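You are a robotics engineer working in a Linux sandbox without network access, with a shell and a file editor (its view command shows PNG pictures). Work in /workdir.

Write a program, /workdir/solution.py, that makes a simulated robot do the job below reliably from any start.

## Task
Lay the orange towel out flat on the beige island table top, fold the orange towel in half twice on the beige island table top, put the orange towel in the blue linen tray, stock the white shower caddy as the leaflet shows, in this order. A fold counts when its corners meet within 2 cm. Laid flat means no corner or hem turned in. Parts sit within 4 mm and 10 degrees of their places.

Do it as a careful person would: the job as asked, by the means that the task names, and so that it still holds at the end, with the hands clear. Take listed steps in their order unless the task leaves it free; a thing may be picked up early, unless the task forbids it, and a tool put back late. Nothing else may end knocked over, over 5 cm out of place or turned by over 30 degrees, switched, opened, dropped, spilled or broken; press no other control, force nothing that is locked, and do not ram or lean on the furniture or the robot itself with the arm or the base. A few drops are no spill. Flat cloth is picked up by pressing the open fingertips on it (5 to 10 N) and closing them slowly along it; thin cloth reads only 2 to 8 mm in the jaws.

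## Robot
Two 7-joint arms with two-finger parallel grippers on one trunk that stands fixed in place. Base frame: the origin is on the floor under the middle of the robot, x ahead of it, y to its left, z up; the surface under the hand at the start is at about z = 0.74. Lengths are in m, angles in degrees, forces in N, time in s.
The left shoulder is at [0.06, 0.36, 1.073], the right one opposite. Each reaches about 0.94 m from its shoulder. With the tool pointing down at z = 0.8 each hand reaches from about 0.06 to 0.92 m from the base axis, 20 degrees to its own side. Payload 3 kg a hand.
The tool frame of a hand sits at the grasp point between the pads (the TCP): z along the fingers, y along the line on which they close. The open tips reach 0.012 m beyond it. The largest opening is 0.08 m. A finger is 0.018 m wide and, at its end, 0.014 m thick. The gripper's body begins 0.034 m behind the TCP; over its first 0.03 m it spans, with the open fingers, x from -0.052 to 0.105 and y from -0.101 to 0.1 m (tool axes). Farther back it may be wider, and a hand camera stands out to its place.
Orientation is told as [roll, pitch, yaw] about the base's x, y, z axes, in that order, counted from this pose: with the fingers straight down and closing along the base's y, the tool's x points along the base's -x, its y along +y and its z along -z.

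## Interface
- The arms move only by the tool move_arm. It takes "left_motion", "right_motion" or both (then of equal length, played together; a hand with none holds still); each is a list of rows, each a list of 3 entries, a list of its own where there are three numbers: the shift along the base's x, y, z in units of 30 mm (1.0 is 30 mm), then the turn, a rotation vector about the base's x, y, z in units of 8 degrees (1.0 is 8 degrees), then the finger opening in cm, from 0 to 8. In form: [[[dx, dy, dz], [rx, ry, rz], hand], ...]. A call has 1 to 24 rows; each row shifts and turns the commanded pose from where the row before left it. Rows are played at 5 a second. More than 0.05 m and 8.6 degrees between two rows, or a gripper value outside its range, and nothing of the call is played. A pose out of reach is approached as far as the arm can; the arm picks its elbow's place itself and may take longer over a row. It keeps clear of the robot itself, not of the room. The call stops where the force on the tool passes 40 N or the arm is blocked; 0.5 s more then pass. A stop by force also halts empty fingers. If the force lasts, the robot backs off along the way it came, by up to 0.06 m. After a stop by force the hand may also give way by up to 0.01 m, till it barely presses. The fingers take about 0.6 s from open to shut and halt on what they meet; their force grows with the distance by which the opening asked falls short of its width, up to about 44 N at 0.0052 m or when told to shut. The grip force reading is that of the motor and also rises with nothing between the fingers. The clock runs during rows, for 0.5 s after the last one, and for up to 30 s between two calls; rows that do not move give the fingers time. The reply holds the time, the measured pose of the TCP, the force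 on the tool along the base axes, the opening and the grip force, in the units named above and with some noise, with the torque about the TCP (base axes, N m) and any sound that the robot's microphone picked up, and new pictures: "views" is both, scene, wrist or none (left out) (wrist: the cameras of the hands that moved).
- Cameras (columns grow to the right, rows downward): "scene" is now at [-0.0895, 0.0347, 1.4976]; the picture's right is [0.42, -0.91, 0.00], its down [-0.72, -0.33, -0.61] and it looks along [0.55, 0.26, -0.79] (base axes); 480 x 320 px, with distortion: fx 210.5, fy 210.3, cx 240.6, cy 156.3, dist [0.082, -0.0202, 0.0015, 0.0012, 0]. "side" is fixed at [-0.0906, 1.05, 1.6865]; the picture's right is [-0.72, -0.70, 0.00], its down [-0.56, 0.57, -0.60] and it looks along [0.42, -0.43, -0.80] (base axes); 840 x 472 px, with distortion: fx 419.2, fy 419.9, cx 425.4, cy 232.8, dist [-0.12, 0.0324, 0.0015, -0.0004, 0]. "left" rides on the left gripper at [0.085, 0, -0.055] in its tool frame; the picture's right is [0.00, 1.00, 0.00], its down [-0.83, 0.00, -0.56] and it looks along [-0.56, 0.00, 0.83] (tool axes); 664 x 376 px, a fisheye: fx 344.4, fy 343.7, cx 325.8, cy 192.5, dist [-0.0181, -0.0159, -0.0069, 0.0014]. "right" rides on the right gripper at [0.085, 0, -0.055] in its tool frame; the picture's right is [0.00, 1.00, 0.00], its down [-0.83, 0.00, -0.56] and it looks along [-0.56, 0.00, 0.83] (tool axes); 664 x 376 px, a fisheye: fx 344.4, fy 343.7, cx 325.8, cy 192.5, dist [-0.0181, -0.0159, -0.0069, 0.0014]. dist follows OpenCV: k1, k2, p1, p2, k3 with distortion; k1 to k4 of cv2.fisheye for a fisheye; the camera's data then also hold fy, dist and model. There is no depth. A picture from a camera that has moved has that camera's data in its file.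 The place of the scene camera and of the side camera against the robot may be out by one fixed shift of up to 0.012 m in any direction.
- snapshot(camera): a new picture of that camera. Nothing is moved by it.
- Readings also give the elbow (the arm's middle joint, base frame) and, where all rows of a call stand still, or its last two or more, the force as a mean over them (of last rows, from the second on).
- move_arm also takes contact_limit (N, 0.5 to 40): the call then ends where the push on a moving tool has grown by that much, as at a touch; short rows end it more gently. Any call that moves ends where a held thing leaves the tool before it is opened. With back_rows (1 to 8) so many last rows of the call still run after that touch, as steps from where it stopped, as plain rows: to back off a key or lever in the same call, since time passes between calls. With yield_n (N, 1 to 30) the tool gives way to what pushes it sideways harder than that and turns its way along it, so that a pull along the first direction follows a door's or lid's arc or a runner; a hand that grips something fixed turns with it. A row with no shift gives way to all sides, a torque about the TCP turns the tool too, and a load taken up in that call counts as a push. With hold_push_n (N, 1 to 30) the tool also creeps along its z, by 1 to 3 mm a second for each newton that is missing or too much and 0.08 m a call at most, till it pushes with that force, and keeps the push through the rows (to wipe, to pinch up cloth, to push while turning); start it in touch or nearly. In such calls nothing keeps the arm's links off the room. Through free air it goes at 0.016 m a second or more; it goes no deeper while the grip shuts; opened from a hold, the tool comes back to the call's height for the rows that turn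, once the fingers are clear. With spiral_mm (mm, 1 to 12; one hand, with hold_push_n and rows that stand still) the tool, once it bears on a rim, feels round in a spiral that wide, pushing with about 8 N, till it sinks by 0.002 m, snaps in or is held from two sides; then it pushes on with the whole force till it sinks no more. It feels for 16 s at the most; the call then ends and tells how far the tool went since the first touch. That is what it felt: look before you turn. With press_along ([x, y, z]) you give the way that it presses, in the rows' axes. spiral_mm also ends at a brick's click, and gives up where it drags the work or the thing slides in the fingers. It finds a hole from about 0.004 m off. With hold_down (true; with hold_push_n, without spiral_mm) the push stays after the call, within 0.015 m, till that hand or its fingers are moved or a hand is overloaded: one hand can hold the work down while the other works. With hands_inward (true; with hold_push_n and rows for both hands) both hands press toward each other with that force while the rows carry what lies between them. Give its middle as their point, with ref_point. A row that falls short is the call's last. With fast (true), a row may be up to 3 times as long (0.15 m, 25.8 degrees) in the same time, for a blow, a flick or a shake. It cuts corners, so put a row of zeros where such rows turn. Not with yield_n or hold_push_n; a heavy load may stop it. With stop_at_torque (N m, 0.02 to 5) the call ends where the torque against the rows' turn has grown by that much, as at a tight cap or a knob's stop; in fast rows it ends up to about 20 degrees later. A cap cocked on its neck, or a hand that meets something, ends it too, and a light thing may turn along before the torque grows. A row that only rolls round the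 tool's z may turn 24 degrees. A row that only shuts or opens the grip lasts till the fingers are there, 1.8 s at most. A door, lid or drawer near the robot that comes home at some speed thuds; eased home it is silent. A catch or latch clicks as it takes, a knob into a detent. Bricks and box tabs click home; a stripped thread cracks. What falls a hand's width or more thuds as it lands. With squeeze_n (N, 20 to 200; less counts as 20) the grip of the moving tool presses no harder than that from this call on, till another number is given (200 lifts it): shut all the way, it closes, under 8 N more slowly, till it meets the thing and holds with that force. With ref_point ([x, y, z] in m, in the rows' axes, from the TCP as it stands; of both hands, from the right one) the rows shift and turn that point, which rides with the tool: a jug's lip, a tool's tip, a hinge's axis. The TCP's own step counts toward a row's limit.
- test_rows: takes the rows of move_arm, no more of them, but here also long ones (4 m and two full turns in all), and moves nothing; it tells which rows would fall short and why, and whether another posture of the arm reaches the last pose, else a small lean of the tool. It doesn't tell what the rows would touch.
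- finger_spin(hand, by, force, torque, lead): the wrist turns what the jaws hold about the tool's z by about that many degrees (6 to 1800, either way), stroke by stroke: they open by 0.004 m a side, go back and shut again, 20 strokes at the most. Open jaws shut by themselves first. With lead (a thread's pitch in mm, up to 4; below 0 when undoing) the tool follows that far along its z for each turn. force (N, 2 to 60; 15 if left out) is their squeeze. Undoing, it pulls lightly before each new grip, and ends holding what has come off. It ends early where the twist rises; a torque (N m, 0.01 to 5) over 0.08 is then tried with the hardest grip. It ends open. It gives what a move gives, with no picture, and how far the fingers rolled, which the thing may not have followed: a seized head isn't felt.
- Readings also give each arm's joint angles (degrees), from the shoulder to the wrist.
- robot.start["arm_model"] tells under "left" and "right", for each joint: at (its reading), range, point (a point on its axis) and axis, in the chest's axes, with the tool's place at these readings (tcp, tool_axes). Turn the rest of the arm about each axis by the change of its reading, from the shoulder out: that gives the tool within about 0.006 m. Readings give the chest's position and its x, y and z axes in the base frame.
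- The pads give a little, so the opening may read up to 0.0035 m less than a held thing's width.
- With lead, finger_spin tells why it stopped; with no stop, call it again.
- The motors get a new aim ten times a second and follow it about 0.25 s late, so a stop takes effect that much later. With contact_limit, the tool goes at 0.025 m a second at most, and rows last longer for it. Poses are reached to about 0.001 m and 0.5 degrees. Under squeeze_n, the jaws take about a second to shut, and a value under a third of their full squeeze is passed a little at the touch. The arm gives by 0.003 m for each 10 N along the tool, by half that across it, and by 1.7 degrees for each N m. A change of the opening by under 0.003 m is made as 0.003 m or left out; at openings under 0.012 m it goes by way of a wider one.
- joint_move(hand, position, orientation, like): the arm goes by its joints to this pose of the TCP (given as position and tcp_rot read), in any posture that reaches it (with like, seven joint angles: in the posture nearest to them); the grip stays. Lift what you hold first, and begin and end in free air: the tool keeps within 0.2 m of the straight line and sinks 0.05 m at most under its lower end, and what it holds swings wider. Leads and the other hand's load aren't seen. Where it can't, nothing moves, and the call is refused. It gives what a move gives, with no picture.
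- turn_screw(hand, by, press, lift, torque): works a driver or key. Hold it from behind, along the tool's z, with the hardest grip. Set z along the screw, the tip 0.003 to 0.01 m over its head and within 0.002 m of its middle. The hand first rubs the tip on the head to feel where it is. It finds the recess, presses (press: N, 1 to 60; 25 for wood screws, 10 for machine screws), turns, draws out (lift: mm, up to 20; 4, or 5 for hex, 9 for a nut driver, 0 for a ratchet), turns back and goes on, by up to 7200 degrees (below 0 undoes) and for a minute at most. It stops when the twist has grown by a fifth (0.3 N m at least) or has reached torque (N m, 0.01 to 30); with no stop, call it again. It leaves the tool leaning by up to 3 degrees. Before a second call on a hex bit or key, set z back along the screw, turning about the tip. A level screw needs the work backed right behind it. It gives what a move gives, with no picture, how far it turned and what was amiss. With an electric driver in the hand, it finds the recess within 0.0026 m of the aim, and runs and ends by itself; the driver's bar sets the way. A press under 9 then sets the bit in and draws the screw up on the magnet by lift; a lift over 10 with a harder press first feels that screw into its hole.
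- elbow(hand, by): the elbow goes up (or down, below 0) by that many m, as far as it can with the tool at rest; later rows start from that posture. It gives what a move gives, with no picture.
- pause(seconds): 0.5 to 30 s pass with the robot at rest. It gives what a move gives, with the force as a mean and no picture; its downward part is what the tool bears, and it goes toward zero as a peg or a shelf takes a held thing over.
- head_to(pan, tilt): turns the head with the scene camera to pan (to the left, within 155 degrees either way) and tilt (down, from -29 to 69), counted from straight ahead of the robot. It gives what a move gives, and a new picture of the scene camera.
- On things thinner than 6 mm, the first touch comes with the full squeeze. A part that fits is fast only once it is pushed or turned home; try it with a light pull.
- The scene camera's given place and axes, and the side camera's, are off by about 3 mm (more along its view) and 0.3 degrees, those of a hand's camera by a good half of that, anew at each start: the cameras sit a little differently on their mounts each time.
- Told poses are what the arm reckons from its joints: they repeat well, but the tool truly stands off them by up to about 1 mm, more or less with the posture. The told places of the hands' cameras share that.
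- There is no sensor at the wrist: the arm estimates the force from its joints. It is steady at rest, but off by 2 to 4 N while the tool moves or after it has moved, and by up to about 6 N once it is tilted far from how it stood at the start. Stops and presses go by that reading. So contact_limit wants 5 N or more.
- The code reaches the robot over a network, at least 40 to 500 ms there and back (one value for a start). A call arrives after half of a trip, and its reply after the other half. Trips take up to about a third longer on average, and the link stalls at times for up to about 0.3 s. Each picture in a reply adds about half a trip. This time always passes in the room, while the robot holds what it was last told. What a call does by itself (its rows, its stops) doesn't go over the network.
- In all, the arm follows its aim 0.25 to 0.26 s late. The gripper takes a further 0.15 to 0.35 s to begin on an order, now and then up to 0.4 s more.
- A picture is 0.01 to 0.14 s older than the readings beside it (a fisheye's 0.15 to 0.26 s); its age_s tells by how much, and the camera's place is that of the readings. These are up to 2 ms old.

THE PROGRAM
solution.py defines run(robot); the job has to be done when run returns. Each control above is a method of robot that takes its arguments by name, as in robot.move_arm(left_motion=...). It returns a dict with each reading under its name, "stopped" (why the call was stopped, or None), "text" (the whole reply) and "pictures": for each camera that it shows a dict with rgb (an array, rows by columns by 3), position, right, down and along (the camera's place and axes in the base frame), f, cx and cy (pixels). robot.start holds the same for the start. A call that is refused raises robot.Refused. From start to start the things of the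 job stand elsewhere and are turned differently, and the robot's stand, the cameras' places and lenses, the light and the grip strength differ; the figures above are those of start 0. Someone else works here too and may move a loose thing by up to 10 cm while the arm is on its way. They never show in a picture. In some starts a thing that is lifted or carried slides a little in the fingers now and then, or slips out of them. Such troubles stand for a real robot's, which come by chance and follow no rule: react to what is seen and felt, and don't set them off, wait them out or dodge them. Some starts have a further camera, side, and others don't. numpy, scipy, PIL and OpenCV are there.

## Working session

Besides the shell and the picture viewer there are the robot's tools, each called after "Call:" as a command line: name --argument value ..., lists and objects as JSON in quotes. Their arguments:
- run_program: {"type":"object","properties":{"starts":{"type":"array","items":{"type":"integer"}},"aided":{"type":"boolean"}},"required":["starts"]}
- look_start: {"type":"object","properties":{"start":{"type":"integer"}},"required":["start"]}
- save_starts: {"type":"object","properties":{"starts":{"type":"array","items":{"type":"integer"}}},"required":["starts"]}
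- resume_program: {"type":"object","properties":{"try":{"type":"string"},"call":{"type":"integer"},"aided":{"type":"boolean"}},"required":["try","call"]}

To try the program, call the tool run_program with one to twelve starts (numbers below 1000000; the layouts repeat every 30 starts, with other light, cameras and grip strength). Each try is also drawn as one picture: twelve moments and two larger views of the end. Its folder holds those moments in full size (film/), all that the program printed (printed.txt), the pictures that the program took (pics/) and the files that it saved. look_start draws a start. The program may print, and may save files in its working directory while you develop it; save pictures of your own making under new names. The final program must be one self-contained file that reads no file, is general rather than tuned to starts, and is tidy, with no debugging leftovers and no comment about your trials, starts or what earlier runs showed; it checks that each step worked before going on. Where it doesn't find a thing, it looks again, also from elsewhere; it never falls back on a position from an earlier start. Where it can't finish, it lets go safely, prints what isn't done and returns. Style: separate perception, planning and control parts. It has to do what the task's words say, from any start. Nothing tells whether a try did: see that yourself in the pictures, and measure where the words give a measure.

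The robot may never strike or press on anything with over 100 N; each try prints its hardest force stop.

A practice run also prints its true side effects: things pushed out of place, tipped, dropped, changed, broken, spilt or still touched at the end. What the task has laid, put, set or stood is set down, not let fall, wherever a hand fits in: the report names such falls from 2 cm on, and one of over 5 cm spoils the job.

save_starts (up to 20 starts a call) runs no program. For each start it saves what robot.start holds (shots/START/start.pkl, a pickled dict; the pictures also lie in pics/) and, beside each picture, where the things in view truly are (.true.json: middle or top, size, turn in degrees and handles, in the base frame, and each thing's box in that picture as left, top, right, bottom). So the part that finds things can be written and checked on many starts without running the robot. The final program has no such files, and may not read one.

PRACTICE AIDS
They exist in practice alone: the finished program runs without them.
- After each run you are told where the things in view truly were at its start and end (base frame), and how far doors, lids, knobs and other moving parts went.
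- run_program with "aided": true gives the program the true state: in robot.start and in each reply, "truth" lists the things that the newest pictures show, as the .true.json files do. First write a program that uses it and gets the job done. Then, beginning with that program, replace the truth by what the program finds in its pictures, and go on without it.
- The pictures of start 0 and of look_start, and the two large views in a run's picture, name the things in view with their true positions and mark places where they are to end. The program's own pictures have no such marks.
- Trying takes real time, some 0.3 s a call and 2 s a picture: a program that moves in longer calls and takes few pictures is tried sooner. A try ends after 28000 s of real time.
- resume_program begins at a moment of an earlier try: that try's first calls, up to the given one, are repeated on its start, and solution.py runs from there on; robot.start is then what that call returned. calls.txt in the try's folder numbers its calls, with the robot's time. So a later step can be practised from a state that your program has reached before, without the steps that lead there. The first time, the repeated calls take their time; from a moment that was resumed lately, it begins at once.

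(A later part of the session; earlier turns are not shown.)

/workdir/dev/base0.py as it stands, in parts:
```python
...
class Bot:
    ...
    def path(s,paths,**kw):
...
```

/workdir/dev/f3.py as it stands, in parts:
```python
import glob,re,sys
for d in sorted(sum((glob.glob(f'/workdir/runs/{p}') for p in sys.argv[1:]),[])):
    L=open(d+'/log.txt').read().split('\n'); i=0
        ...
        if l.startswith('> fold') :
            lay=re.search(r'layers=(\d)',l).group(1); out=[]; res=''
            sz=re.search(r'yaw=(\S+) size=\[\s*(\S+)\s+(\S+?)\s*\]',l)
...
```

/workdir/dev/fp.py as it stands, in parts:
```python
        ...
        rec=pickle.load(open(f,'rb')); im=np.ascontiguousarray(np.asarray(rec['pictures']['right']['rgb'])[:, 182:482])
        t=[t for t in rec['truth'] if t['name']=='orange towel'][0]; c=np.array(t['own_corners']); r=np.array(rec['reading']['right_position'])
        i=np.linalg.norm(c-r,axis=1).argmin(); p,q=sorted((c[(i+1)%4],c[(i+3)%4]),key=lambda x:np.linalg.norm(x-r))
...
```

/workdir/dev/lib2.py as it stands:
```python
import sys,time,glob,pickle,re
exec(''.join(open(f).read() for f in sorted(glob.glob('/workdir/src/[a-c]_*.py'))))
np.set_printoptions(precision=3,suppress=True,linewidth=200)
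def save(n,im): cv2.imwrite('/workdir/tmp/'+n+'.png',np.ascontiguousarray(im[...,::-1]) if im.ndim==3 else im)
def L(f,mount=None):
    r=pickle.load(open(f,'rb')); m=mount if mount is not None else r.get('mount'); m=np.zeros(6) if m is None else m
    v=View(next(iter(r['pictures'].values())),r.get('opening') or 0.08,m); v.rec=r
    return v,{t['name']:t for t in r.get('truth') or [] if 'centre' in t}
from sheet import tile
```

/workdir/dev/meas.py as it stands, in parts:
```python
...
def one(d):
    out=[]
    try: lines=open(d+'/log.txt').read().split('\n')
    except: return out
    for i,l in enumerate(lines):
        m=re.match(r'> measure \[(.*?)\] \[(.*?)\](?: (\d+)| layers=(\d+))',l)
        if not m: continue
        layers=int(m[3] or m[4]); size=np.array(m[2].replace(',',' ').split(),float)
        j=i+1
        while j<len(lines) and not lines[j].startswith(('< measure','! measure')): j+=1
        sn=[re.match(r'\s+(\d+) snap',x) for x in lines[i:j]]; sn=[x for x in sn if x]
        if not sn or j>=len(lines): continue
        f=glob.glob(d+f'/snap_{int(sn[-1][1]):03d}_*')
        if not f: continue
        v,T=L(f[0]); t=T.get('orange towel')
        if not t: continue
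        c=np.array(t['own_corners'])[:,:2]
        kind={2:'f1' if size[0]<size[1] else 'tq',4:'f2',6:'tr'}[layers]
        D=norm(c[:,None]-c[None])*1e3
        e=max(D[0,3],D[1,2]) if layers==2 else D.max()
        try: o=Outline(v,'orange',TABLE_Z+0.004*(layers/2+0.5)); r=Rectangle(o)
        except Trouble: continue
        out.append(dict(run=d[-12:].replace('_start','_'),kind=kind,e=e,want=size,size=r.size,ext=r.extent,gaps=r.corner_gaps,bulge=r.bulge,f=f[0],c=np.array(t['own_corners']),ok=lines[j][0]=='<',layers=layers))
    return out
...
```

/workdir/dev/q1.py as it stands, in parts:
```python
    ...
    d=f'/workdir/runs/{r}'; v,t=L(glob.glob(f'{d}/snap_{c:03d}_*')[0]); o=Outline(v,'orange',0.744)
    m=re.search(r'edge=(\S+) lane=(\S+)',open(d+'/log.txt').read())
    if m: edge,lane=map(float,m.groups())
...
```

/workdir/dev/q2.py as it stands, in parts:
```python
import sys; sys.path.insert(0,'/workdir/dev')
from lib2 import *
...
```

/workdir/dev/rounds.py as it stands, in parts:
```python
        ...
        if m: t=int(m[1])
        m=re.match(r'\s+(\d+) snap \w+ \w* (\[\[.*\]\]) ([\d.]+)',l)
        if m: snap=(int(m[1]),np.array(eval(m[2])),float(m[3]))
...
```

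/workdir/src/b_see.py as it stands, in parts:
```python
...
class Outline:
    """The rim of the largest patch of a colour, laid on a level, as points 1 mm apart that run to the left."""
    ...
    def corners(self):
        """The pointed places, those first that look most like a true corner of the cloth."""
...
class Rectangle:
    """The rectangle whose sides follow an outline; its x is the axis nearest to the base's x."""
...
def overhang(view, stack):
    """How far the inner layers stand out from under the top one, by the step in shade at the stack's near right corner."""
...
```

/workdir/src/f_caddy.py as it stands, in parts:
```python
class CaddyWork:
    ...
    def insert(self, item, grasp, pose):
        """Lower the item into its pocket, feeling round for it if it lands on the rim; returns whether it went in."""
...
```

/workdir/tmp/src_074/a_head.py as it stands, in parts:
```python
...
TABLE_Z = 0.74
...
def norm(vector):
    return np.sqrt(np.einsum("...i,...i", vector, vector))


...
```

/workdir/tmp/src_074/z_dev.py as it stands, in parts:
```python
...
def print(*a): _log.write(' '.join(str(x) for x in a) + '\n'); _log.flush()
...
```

```bash
cd /workdir; cat > dev/oh.py <<'E'
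import sys; sys.path.insert(0,'/workdir/dev')
from lib2 import *
for d in sorted(sum((glob.glob(f'/workdir/runs/{p}') for p in sys.argv[1:]),[])):
    lines=open(d+'/log.txt').read().split('\n'); lay=None
    for i,l in enumerate(lines):
        if l.startswith('> measure'):
            m=re.search(r'layers=(\d)',l) or re.search(r'\] (\d) real',l); lay=int(m.group(1)); last=None
            for m in lines[i+1:]:
                s=re.match(r'  (\d+) snap',m)
                if s: last=int(s.group(1))
                if m.startswith(('< measure','! measure')): res=m[:45] if m[0]=='!' else 'ok'; break
            if lay<4 or not last: continue
            v,t=L(glob.glob(f'{d}/snap_{last:03d}_*')[0])
            if 'orange towel' not in t: continue
            c=np.array(t['orange towel']['own_corners'])
            try: s=Rectangle(Outline(v,'orange',TABLE_Z+0.004*(lay/2+0.5)))
            except Trouble: continue
            c=c[np.argsort(c[:,2])]; loc=(c-s.corners[0])@s.rotation*1000
            D=norm(c[:,None,:2]-c[None,:,:2]).max()*1000; D3=norm(c[:,None]-c[None]).max()*1000
            print(d[-12:].replace('start',''),last,lay,f'oh={overhang(v,s)*1000:.1f}' if lay==4 else '',f'D={D:.1f} D3={D3:.1f}',loc[:,:2].round().astype(int).tolist() if lay==4 else '',(c[:,2]*1000-740).round().astype(int).tolist(),res)
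E
python dev/oh.py '072*' '074*' '075*' '077*'
```

```text
072_241 199 4 oh=11.0 D=15.0 D3=18.1 [[16, 11], [6, 5], [1, 12], [13, 4]] [3, 10, 13, 18] ok
072_241 206 4 oh=11.0 D=16.0 D3=18.9 [[18, 10], [6, 4], [2, 11], [14, 3]] [3, 10, 13, 18] ok
072_241 224 6  D=16.1 D3=18.8  [7, 13, 18, 20] ok
072_242 165 4 oh=12.0 D=17.2 D3=19.0 [[15, 7], [5, 6], [0, 11], [14, 1]] [3, 11, 14, 18] ok
072_242 172 4 oh=11.0 D=17.2 D3=17.9 [[16, 6], [7, 5], [2, 10], [16, 0]] [3, 11, 13, 18] ok
072_242 190 6  D=15.8 D3=19.8  [7, 13, 19, 23] ok
072_244 137 4 oh=9.0 D=12.1 D3=18.4 [[14, 9], [3, 4], [3, 5], [13, 0]] [3, 9, 14, 19] ok
072_244 144 4 oh=9.0 D=12.1 D3=18.4 [[14, 9], [3, 4], [3, 5], [13, 0]] [3, 9, 14, 19] ok
072_244 162 6  D=19.2 D3=22.7  [7, 9, 14, 19] ok
072_248 181 4 oh=16.0 D=19.9 D3=21.5 [[16, 8], [6, 2], [0, 6], [19, 0]] [3, 8, 12, 20] ok
072_248 188 4 oh=14.5 D=20.2 D3=21.8 [[16, 7], [6, 2], [0, 6], [19, -1]] [3, 8, 12, 20] ok
072_248 206 6  D=21.6 D3=24.7  [7, 10, 16, 23] ok
072_250 128 4 oh=10.5 D=13.4 D3=18.1 [[15, 11], [7, 6], [4, 7], [16, 1]] [3, 9, 14, 18] ok
072_250 135 4 oh=9.5 D=13.4 D3=18.1 [[15, 10], [7, 6], [4, 6], [16, 0]] [3, 9, 14, 18] ok
072_250 153 6  D=15.7 D3=20.3  [7, 13, 19, 20] ok
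072_263 178 4 oh=8.5 D=14.0 D3=17.2 [[17, 8], [10, 0], [3, 7], [14, 2]] [3, 10, 13, 17] ok
072_263 185 4 oh=8.0 D=14.0 D3=17.2 [[18, 8], [10, -1], [4, 7], [14, 2]] [3, 10, 13, 17] ok
072_263 312 4 oh=14.0 D=18.7 D3=24.6 [[19, 3], [6, 7], [1, 9], [16, 0]] [3, 10, 19, 24] ok
072_263 319 4 oh=12.5 D=19.6 D3=25.3 [[20, 4], [7, 7], [1, 9], [15, 2]] [3, 10, 19, 23] ok
072_266 244 4 oh=0.0 D=32.7 D3=37.8 [[5, 1], [34, -1], [2, 3], [4, 11]] [3, 3, 8, 22] ok
072_266 251 4 oh=0.0 D=32.7 D3=37.8 [[7, 2], [36, 0], [4, 4], [6, 11]] [3, 3, 8, 22] ok
072_266 269 6  D=28.1 D3=29.1  [7, 7, 12, 23] ok
074_273 167 4 oh=12.0 D=15.0 D3=17.6 [[16, 9], [7, 5], [1, 9], [14, 2]] [3, 9, 12, 19] ok
074_273 179 4 oh=10.5 D=16.1 D3=17.9 [[16, 9], [7, 5], [1, 9], [15, 1]] [3, 9, 12, 19] ok
074_273 194 6  D=18.8 D3=22.8  [7, 12, 18, 20] ok
074_275 218 4 oh=10.5 D=17.0 D3=19.2 [[18, 1], [8, 0], [3, 9], [15, 2]] [5, 12, 14, 19] ok
074_275 230 4 oh=10.5 D=16.1 D3=18.5 [[17, 1], [7, 0], [3, 9], [14, 2]] [5, 12, 14, 19] ok
074_275 245 6  D=14.6 D3=17.7  [7, 13, 17, 22] ok
074_279 126 4 oh=13.0 D=15.7 D3=18.5 [[16, 5], [5, 5], [2, 10], [15, 3]] [3, 9, 13, 19] ok
074_279 138 4 oh=13.0 D=16.2 D3=18.5 [[15, 4], [5, 4], [0, 8], [15, 2]] [3, 9, 13, 19] ok
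074_279 153 6  D=17.1 D3=21.1  [7, 12, 17, 21] ok
074_281 167 4 oh=11.5 D=15.8 D3=18.1 [[17, 9], [7, 6], [2, 11], [15, 2]] [3, 11, 13, 17] ok
074_281 179 4 oh=10.5 D=16.6 D3=18.8 [[16, 10], [6, 7], [1, 13], [15, 4]] [3, 11, 14, 17] ok
074_281 192 4 oh=11.0 D=18.4 D3=21.0 [[21, 15], [8, 6], [3, 10], [19, 2]] [3, 9, 13, 17] ok
074_281 204 4 oh=12.0 D=25.2 D3=26.1 [[15, 8], [25, 26], [6, 10], [23, 2]] [10, 15, 20, 24] ok
074_284 168 4 oh=17.5 D=20.9 D3=22.4 [[18, -2], [7, 3], [1, 8], [21, 2]] [3, 10, 13, 21] ! measure: the four corners lie too far apart
074_288 126 4 oh=10.0 D=18.0 D3=20.1 [[23, 11], [11, 7], [5, 11], [17, 5]] [3, 10, 12, 18] ok
074_288 138 4 oh=9.0 D=17.1 D3=19.3 [[22, 10], [10, 7], [5, 12], [17, 4]] [3, 10, 12, 18] ok
074_289 175 4 oh=11.5 D=16.6 D3=17.9 [[18, 9], [10, 7], [3, 12], [17, 4]] [3, 10, 12, 18] ok
074_289 187 4 oh=11.0 D=15.8 D3=17.1 [[15, 8], [7, 6], [1, 12], [14, 3]] [3, 10, 12, 18] ok
074_289 202 6  D=12.6 D3=18.1  [7, 12, 18, 21] ok
075_304 255 4 oh=10.5 D=19.0 D3=22.0 [[6, -1], [22, 4], [5, 10], [16, 4]] [3, 3, 10, 22] ok
075_306 163 4 oh=13.0 D=17.0 D3=23.5 [[17, 8], [8, 5], [2, 11], [17, 3]] [3, 8, 10, 26] ok
075_306 175 4 oh=12.5 D=17.0 D3=23.6 [[16, 6], [7, 3], [2, 9], [17, 1]] [3, 8, 10, 26] ok
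075_306 190 6  D=20.6 D3=28.0  [7, 9, 15, 26] ok
075_310 204 4 oh=14.0 D=17.5 D3=24.1 [[18, 11], [8, 10], [2, 13], [17, 4]] [3, 5, 13, 26] ok
075_310 216 4 oh=12.5 D=17.5 D3=24.1 [[16, 11], [6, 10], [0, 13], [15, 4]] [3, 5, 13, 26] ok
075_310 231 6  D=19.4 D3=23.2  [7, 9, 17, 26] ok
075_315 116 4 oh=11.0 D=19.2 D3=21.2 [[16, 3], [6, 3], [-1, 12], [13, 5]] [5, 12, 14, 19] ok
075_316 105 4 oh=12.0 D=16.4 D3=17.2 [[16, 13], [8, 8], [3, 13], [16, 3]] [3, 10, 12, 17] ok
075_318 151 4 oh=10.5 D=15.3 D3=16.7 [[14, 10], [6, 6], [0, 11], [14, 3]] [3, 9, 12, 18] ok
075_320 105 4 oh=9.0 D=22.6 D3=23.9 [[23, 5], [6, 6], [1, 9], [12, 2]] [3, 7, 11, 17] ok
077_361 331 4 oh=6.0 D=35.7 D3=35.9 [[0, 7], [30, 2], [-4, 12], [4, 3]] [3, 3, 6, 21] ! measure: the four corners lie too far apart
077_362 173 4 oh=7.5 D=13.0 D3=17.0 [[14, 12], [5, 10], [1, 12], [9, 5]] [3, 9, 14, 16] ok
077_362 185 4 oh=6.0 D=14.0 D3=17.2 [[16, 10], [7, 7], [2, 9], [11, 3]] [3, 9, 13, 17] ! measure: the four corners lie too far apart
077_373 236 4 oh=17.5 D=21.2 D3=22.3 [[17, 7], [5, 5], [2, 6], [21, -2]] [3, 8, 13, 20] ! measure: the four corners lie too far apart
077_373 400 4 oh=20.5 D=23.3 D3=26.7 [[14, -4], [5, -3], [-2, 6], [21, 1]] [3, 7, 12, 25] ! measure: the four corners lie too far apart
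077_377 181 4 oh=11.5 D=15.3 D3=18.1 [[16, 10], [7, 5], [1, 9], [14, 1]] [3, 9, 13, 18] ok
077_377 193 4 oh=10.0 D=15.0 D3=18.1 [[16, 12], [7, 7], [1, 11], [14, 4]] [3, 9, 13, 18] ok
077_377 208 6  D=17.0 D3=20.8  [7, 12, 17, 19] ok
077_380 134 4 oh=11.5 D=17.5 D3=19.6 [[17, 5], [6, 5], [0, 9], [14, 1]] [4, 10, 13, 19] ok
077_380 146 4 oh=11.5 D=17.5 D3=19.6 [[18, 6], [7, 6], [1, 10], [15, 2]] [4, 10, 13, 19] ok
077_380 369 4 oh=11.5 D=16.1 D3=19.0 [[17, 8], [7, 6], [1, 10], [15, 3]] [3, 10, 13, 20] ok
077_380 381 4 oh=11.0 D=16.1 D3=19.0 [[16, 6], [6, 4], [0, 8], [14, 1]] [3, 10, 13, 20] ok
077_382 201 4 oh=8.0 D=15.8 D3=21.2 [[11, 10], [5, 11], [-3, 13], [10, 3]] [3, 8, 12, 23] ok
077_382 213 4 oh=8.0 D=14.1 D3=20.7 [[14, 9], [8, 10], [0, 11], [12, 4]] [3, 8, 12, 23] ok
077_382 231 6  D=17.2 D3=19.9  [7, 11, 15, 21] ok
077_383 174 4 oh=13.0 D=18.9 D3=20.1 [[16, 6], [8, 3], [2, 8], [18, -2]] [3, 9, 12, 19] ok
077_383 186 4 oh=13.5 D=17.5 D3=18.8 [[14, 8], [7, 4], [2, 9], [16, 0]] [3, 10, 12, 19] ok
077_383 201 6  D=14.9 D3=19.7  [7, 12, 18, 22] ok
077_384 292 4 oh=13.0 D=21.3 D3=23.1 [[18, -6], [7, -5], [3, 8], [18, 1]] [5, 11, 14, 19] ok
077_384 304 4 oh=13.0 D=20.5 D3=22.4 [[16, -5], [6, -3], [2, 9], [15, 2]] [5, 11, 14, 19] ok
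077_384 319 6  D=19.9 D3=20.8  [7, 12, 17, 23] ok
077_385 134 4 oh=8.5 D=12.6 D3=18.7 [[15, 12], [5, 7], [4, 7], [14, 1]] [3, 9, 14, 18] ok
077_385 146 4 oh=7.5 D=12.6 D3=18.3 [[12, 12], [2, 7], [1, 7], [10, 2]] [3, 9, 14, 18] ok
077_385 161 6  D=19.4 D3=22.3  [7, 10, 15, 18] ok
077_389 401 4 oh=9.0 D=16.6 D3=19.4 [[15, 1], [5, 3], [1, 10], [11, 3]] [3, 8, 13, 18] ok
077_389 413 4 oh=9.0 D=16.1 D3=19.0 [[15, 0], [5, 1], [1, 8], [11, 1]] [3, 8, 13, 18] ok
077_389 428 6  D=16.6 D3=18.5  [7, 9, 15, 21] ok
```

```bash
cd /workdir; cat dev/te.py; python dev/te.py '072*' '074*' '075*' '077*' 2>&1 | cut -c1-220; grep -A14 "^> take_end" runs/077_start380/log.txt | cut -c1-250;  grep -A8 "^> fold.*layers=2" runs/077_start362/log.txt | tail -9 | cut -c1-400
```

```text
import re,glob,sys
for d in sorted(glob.glob('/workdir/runs/0[5-9]*')):
    try: L=open(d+'/log.txt').read().split('\n')
    except: continue
    out=[];on=False
    for i,l in enumerate(L):
        if l.startswith('> put_in_tray'): on=True; out.append('|')
        if not on: continue
        if 'hold_push' in l and ' r: ' in l and ' l: ' not in l:
            o=float(re.search(r'o=([\d.]+)',l)[1])
            if o<0.078: out.append(f'{o*1e3:.1f}'+('J' if 'passed' in l else ''))
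        if l.startswith('> check_layers'):
            m=[re.search(r'o=([\d.]+)',x) for x in L[i-3:i] if 'o=' in x]; out.append(f'air {float(m[-1][1])*1e3:.1f}')
        if l.startswith('< put_in_tray') or l.startswith('> gather') or l.startswith('END') or l.startswith('> do') : on=False
        if l.startswith('! put_in_tray'): out.append('FAIL '+l[15:45]); on=False
    if out: print(d[-12:],' '.join(out))
062_start210 | 20.5 15.9 68.2
062_start216 | 16.6 14.7 69.4 FAIL the layers do not meet: the to
062_start219 | 17.3 14.9 69.4
062_start220 | 16.7 14.7 70.1
062_start222 | 18.7 15.6 68.5
062_start225 | 16.2 14.6 69.4 FAIL the layers do not meet: the to
062_start228 | 16.0 14.0 70.0 FAIL the layers do not meet: the to
062_start239 | 14.8 68.0 16.0 14.1 69.9 FAIL the layers do not meet: the to
070_start180 | 14.6 air 14.6 air 13.2
071_start180 | 14.8 air 14.8 air 13.2
072_start241 | 15.1 air 15.1 air 12.7
072_start242 | 14.8 air 14.8 air 13.2
072_start244 | 16.3 air 16.3 air 13.2
072_start248 | 14.4 air 14.4 air 12.8
072_start250 | 18.1 air 18.1 air 13.3
072_start263 | 11.7 air 11.7 FAIL a layer of the towel slipped o | 15.1 air 15.1
072_start266 | 14.6 air 14.6 air 13.3
073_start263 | 16.2 air 13.3
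074_start273 | 17.7 air 13.3
074_start275 | 14.5 air 13.4
074_start279 | 15.6 air 13.6
074_start281 | 70.1J 11.5 11.8 FAIL the fingers did not get hold o
074_start288 | 13.4 air 11.2 FAIL a layer of the towel slipped o
074_start289 | 15.4 air 13.2
075_start304 |
075_start306 | 14.8 air 13.0
075_start310 | 14.1 air 12.5
077_start362 | FAIL the four corners lie too far a
077_start377 | 16.6 air 13.5
077_start380 | 13.8 FAIL the fingers did not get hold o | 13.8 FAIL the fingers did not get hold o
077_start382 | 67.2J 53.5J 37.4J 13.9 air 12.5
077_start383 | 14.6 air 13.0
077_start384 | 14.2 air 12.8
077_start385 | 15.5 air 13.0
077_start389 | 15.1 air 12.6
> take_end Rect(mid=[0.512 0.294] yaw=0.0 size=[158.228 243.368] ext=[163.109 247.779] gaps=[ 8.593  3.983 15.321  3.152] bulge=10.6 whole=True) real=822
  147 t=255 m  l: [0.4744, 0.5809, 1.0197] [-0.2, 0.0, -44.9] F[-0.8, 0.7, 1.2] o=0.0801 j=[-24, -10, -4, 138, -1, 52, -72] 
  148 t=257 m  r: [0.4873, 0.1991, 0.812] [10.1, -0.1, -0.5] F[1.4, 0.4, 1.2] o=0.0798 j=[59, 44, -8, 96, 20, 34, 38] 
  149 t=258 m  r: [0.4865, 0.1987, 0.7774] [10.2, -0.1, 0.1] F[1.7, 0.5, 0.0] o=0.0798 j=[59, 48, -8, 94, 23, 31, 36] 
  150 t=259 m {'contact_limit': 12} r: [0.4873, 0.199, 0.7615] [9.5, 0.1, 0.1] F[1.9, 0.4, 2.7] o=0.0798 j=[59, 50, -8, 93, 22, 31, 36] 
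  151 t=260 m {'hold_push_n': 10} r: [0.4874, 0.1992, 0.7606] [9.2, 0.0, 0.0] F[0.0, -1.6, 9.1] o=0.0801 j=[59, 50, -8, 92, 22, 32, 36] 
  152 t=265 m {'hold_push_n': 10} r: [0.4881, 0.2309, 0.7644] [19.1, -0.2, 0.2] F[3.1, -0.4, 11.1] o=0.0138 j=[54, 52, 0, 91, 28, 24, 29] 
> has_layers [right] 4 0.0022 real=866
< has_layers False
! take_end: the fingers did not get hold of all the layers
! put_in_tray: the fingers did not get hold of all the layers
Beginning again with the towel: the fingers did not get hold of all the layers
> lay_flat folded=True real=866
> gather real=866
  153 t=266 m  l: [0.4737, 0.5822, 1.0189] [-0.2, 0.0, -44.9] F[-0.1, 0.7, 1.5] o=0.0801 j=[-24, -10, -5, 138, -1, 52, -72] 
--
> take_end Rect(mid=[0.514 0.293] yaw=0.2 size=[157.643 242.738] ext=[161.273 247.737] gaps=[8.368 2.947 9.787 3.485] bulge=6.6 whole=True) real=2376
  382 t=713 m  l: [0.4751, 0.5805, 1.0199] [-0.1, -0.1, -45.3] F[-1.4, 0.2, 1.7] o=0.0801 j=[4, -11, -32, 138, -7, 52, -68] 
  383 t=715 m  r: [0.4894, 0.1988, 0.8121] [10.2, -0.1, 0.0] F[0.1, 0.4, 2.4] o=0.0796 j=[45, 44, 8, 96, 2, 32, 48] 
  384 t=716 m  r: [0.4892, 0.1975, 0.7773] [10.0, 0.3, 0.6] F[1.4, -0.5, 1.0] o=0.0796 j=[44, 48, 8, 95, 2, 30, 48] 
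  385 t=718 m {'contact_limit': 12} r: [0.4892, 0.1986, 0.7618] [10.2, -0.2, 0.1] F[-0.7, -1.4, 7.0] o=0.0796 j=[45, 50, 8, 94, 2, 28, 48] 
  386 t=719 m {'hold_push_n': 10} r: [0.4895, 0.1987, 0.7611] [9.5, -0.1, 0.0] F[0.8, -3.3, 9.6] o=0.0798 j=[46, 50, 7, 93, 1, 29, 49] 
  387 t=723 m {'hold_push_n': 10} r: [0.4901, 0.2305, 0.7651] [18.5, -0.4, 0.1] F[1.7, -0.6, 12.2] o=0.0138 j=[42, 53, 13, 92, 5, 22, 44] 
> has_layers [right] 4 0.0022 real=2421
< has_layers False
! take_end: the fingers did not get hold of all the layers
! put_in_tray: the fingers did not get hold of all the layers
Beginning again with the towel: the fingers did not get hold of all the layers
> lay_flat folded=True real=2421
> gather real=2421
  388 t=724 m  l: [0.4742, 0.5809, 1.0203] [-0.1, -0.2, -45.3] F[-0.1, 0.8, -0.9] o=0.0801 j=[4, -11, -32, 138, -7, 52, -68] 
> fold Rect(mid=[0.566 0.322] yaw=-3.1 size=[291.573 234.98 ] ext=[296.826 242.955] gaps=[4.734 2.154 4.628 0.748] bulge=6.4 whole=True) layers=2 aside=-0.0150 real=1694
> pinch {left: P([0.5708, 0.4113, 0.76] z=[-0.0, -0.05, -1.0] x=86.9), right: P([0.5611, 0.2326, 0.76] z=[0.0, 0.05, -1.0] x=-93.1)} 2 real=1694
> pressing_height 2 real=1694
< pressing_height 0.7627
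> pressing_height 2 real=1694
< pressing_height 0.7627
  281 t=518 m  l: [0.5713, 0.4088, 0.8222] [0.2, -2.9, -93.2] F[1.1, 1.8, -0.8] o=0.0504 j=[21, 23, -25, 133, 26, 29, -119] r: [0.5606, 0.2325, 0.8224] [-0.1, -3.3, 86.9] F[0.4, 0.2, -0.1] o=0.0511 j=[44, 59, 8, 65, -6, 54, -35] 
  282 t=519 m  l: [0.5705, 0.4113, 0.7883] [-0.1, -2.9, -93.1] F[1.6, 0.9, -0.3] o=0.0504 j=[15, 27, -19, 132, 28, 25, -120] r: [0.5613, 0.2321, 0.7875] [0.1, -2.7, 86.9] F[0.8, -1.2, -0.5] o=0.0511 j=[44, 63, 8, 62, -7, 53, -35] 
  283 t=521 m {'contact_limit': 12} l: [0.5713, 0.4115, 0.7721] [-0.2, -2.9, -93.1] F[0.7, 1.3, -1.9] o=0.0504 j=[14, 30, -17, 131, 29, 24, -121] r: [0.5615, 0.2324, 0.7716] [0.1, -2.6, 86.9] F[-0.1, 0.0, -0.4] o=0.0511 j=[45, 65, 8, 61, -7, 52, -35] stopped in row 1 (left hand): the arm was blocked (arm near the other arm); the commanded 
```

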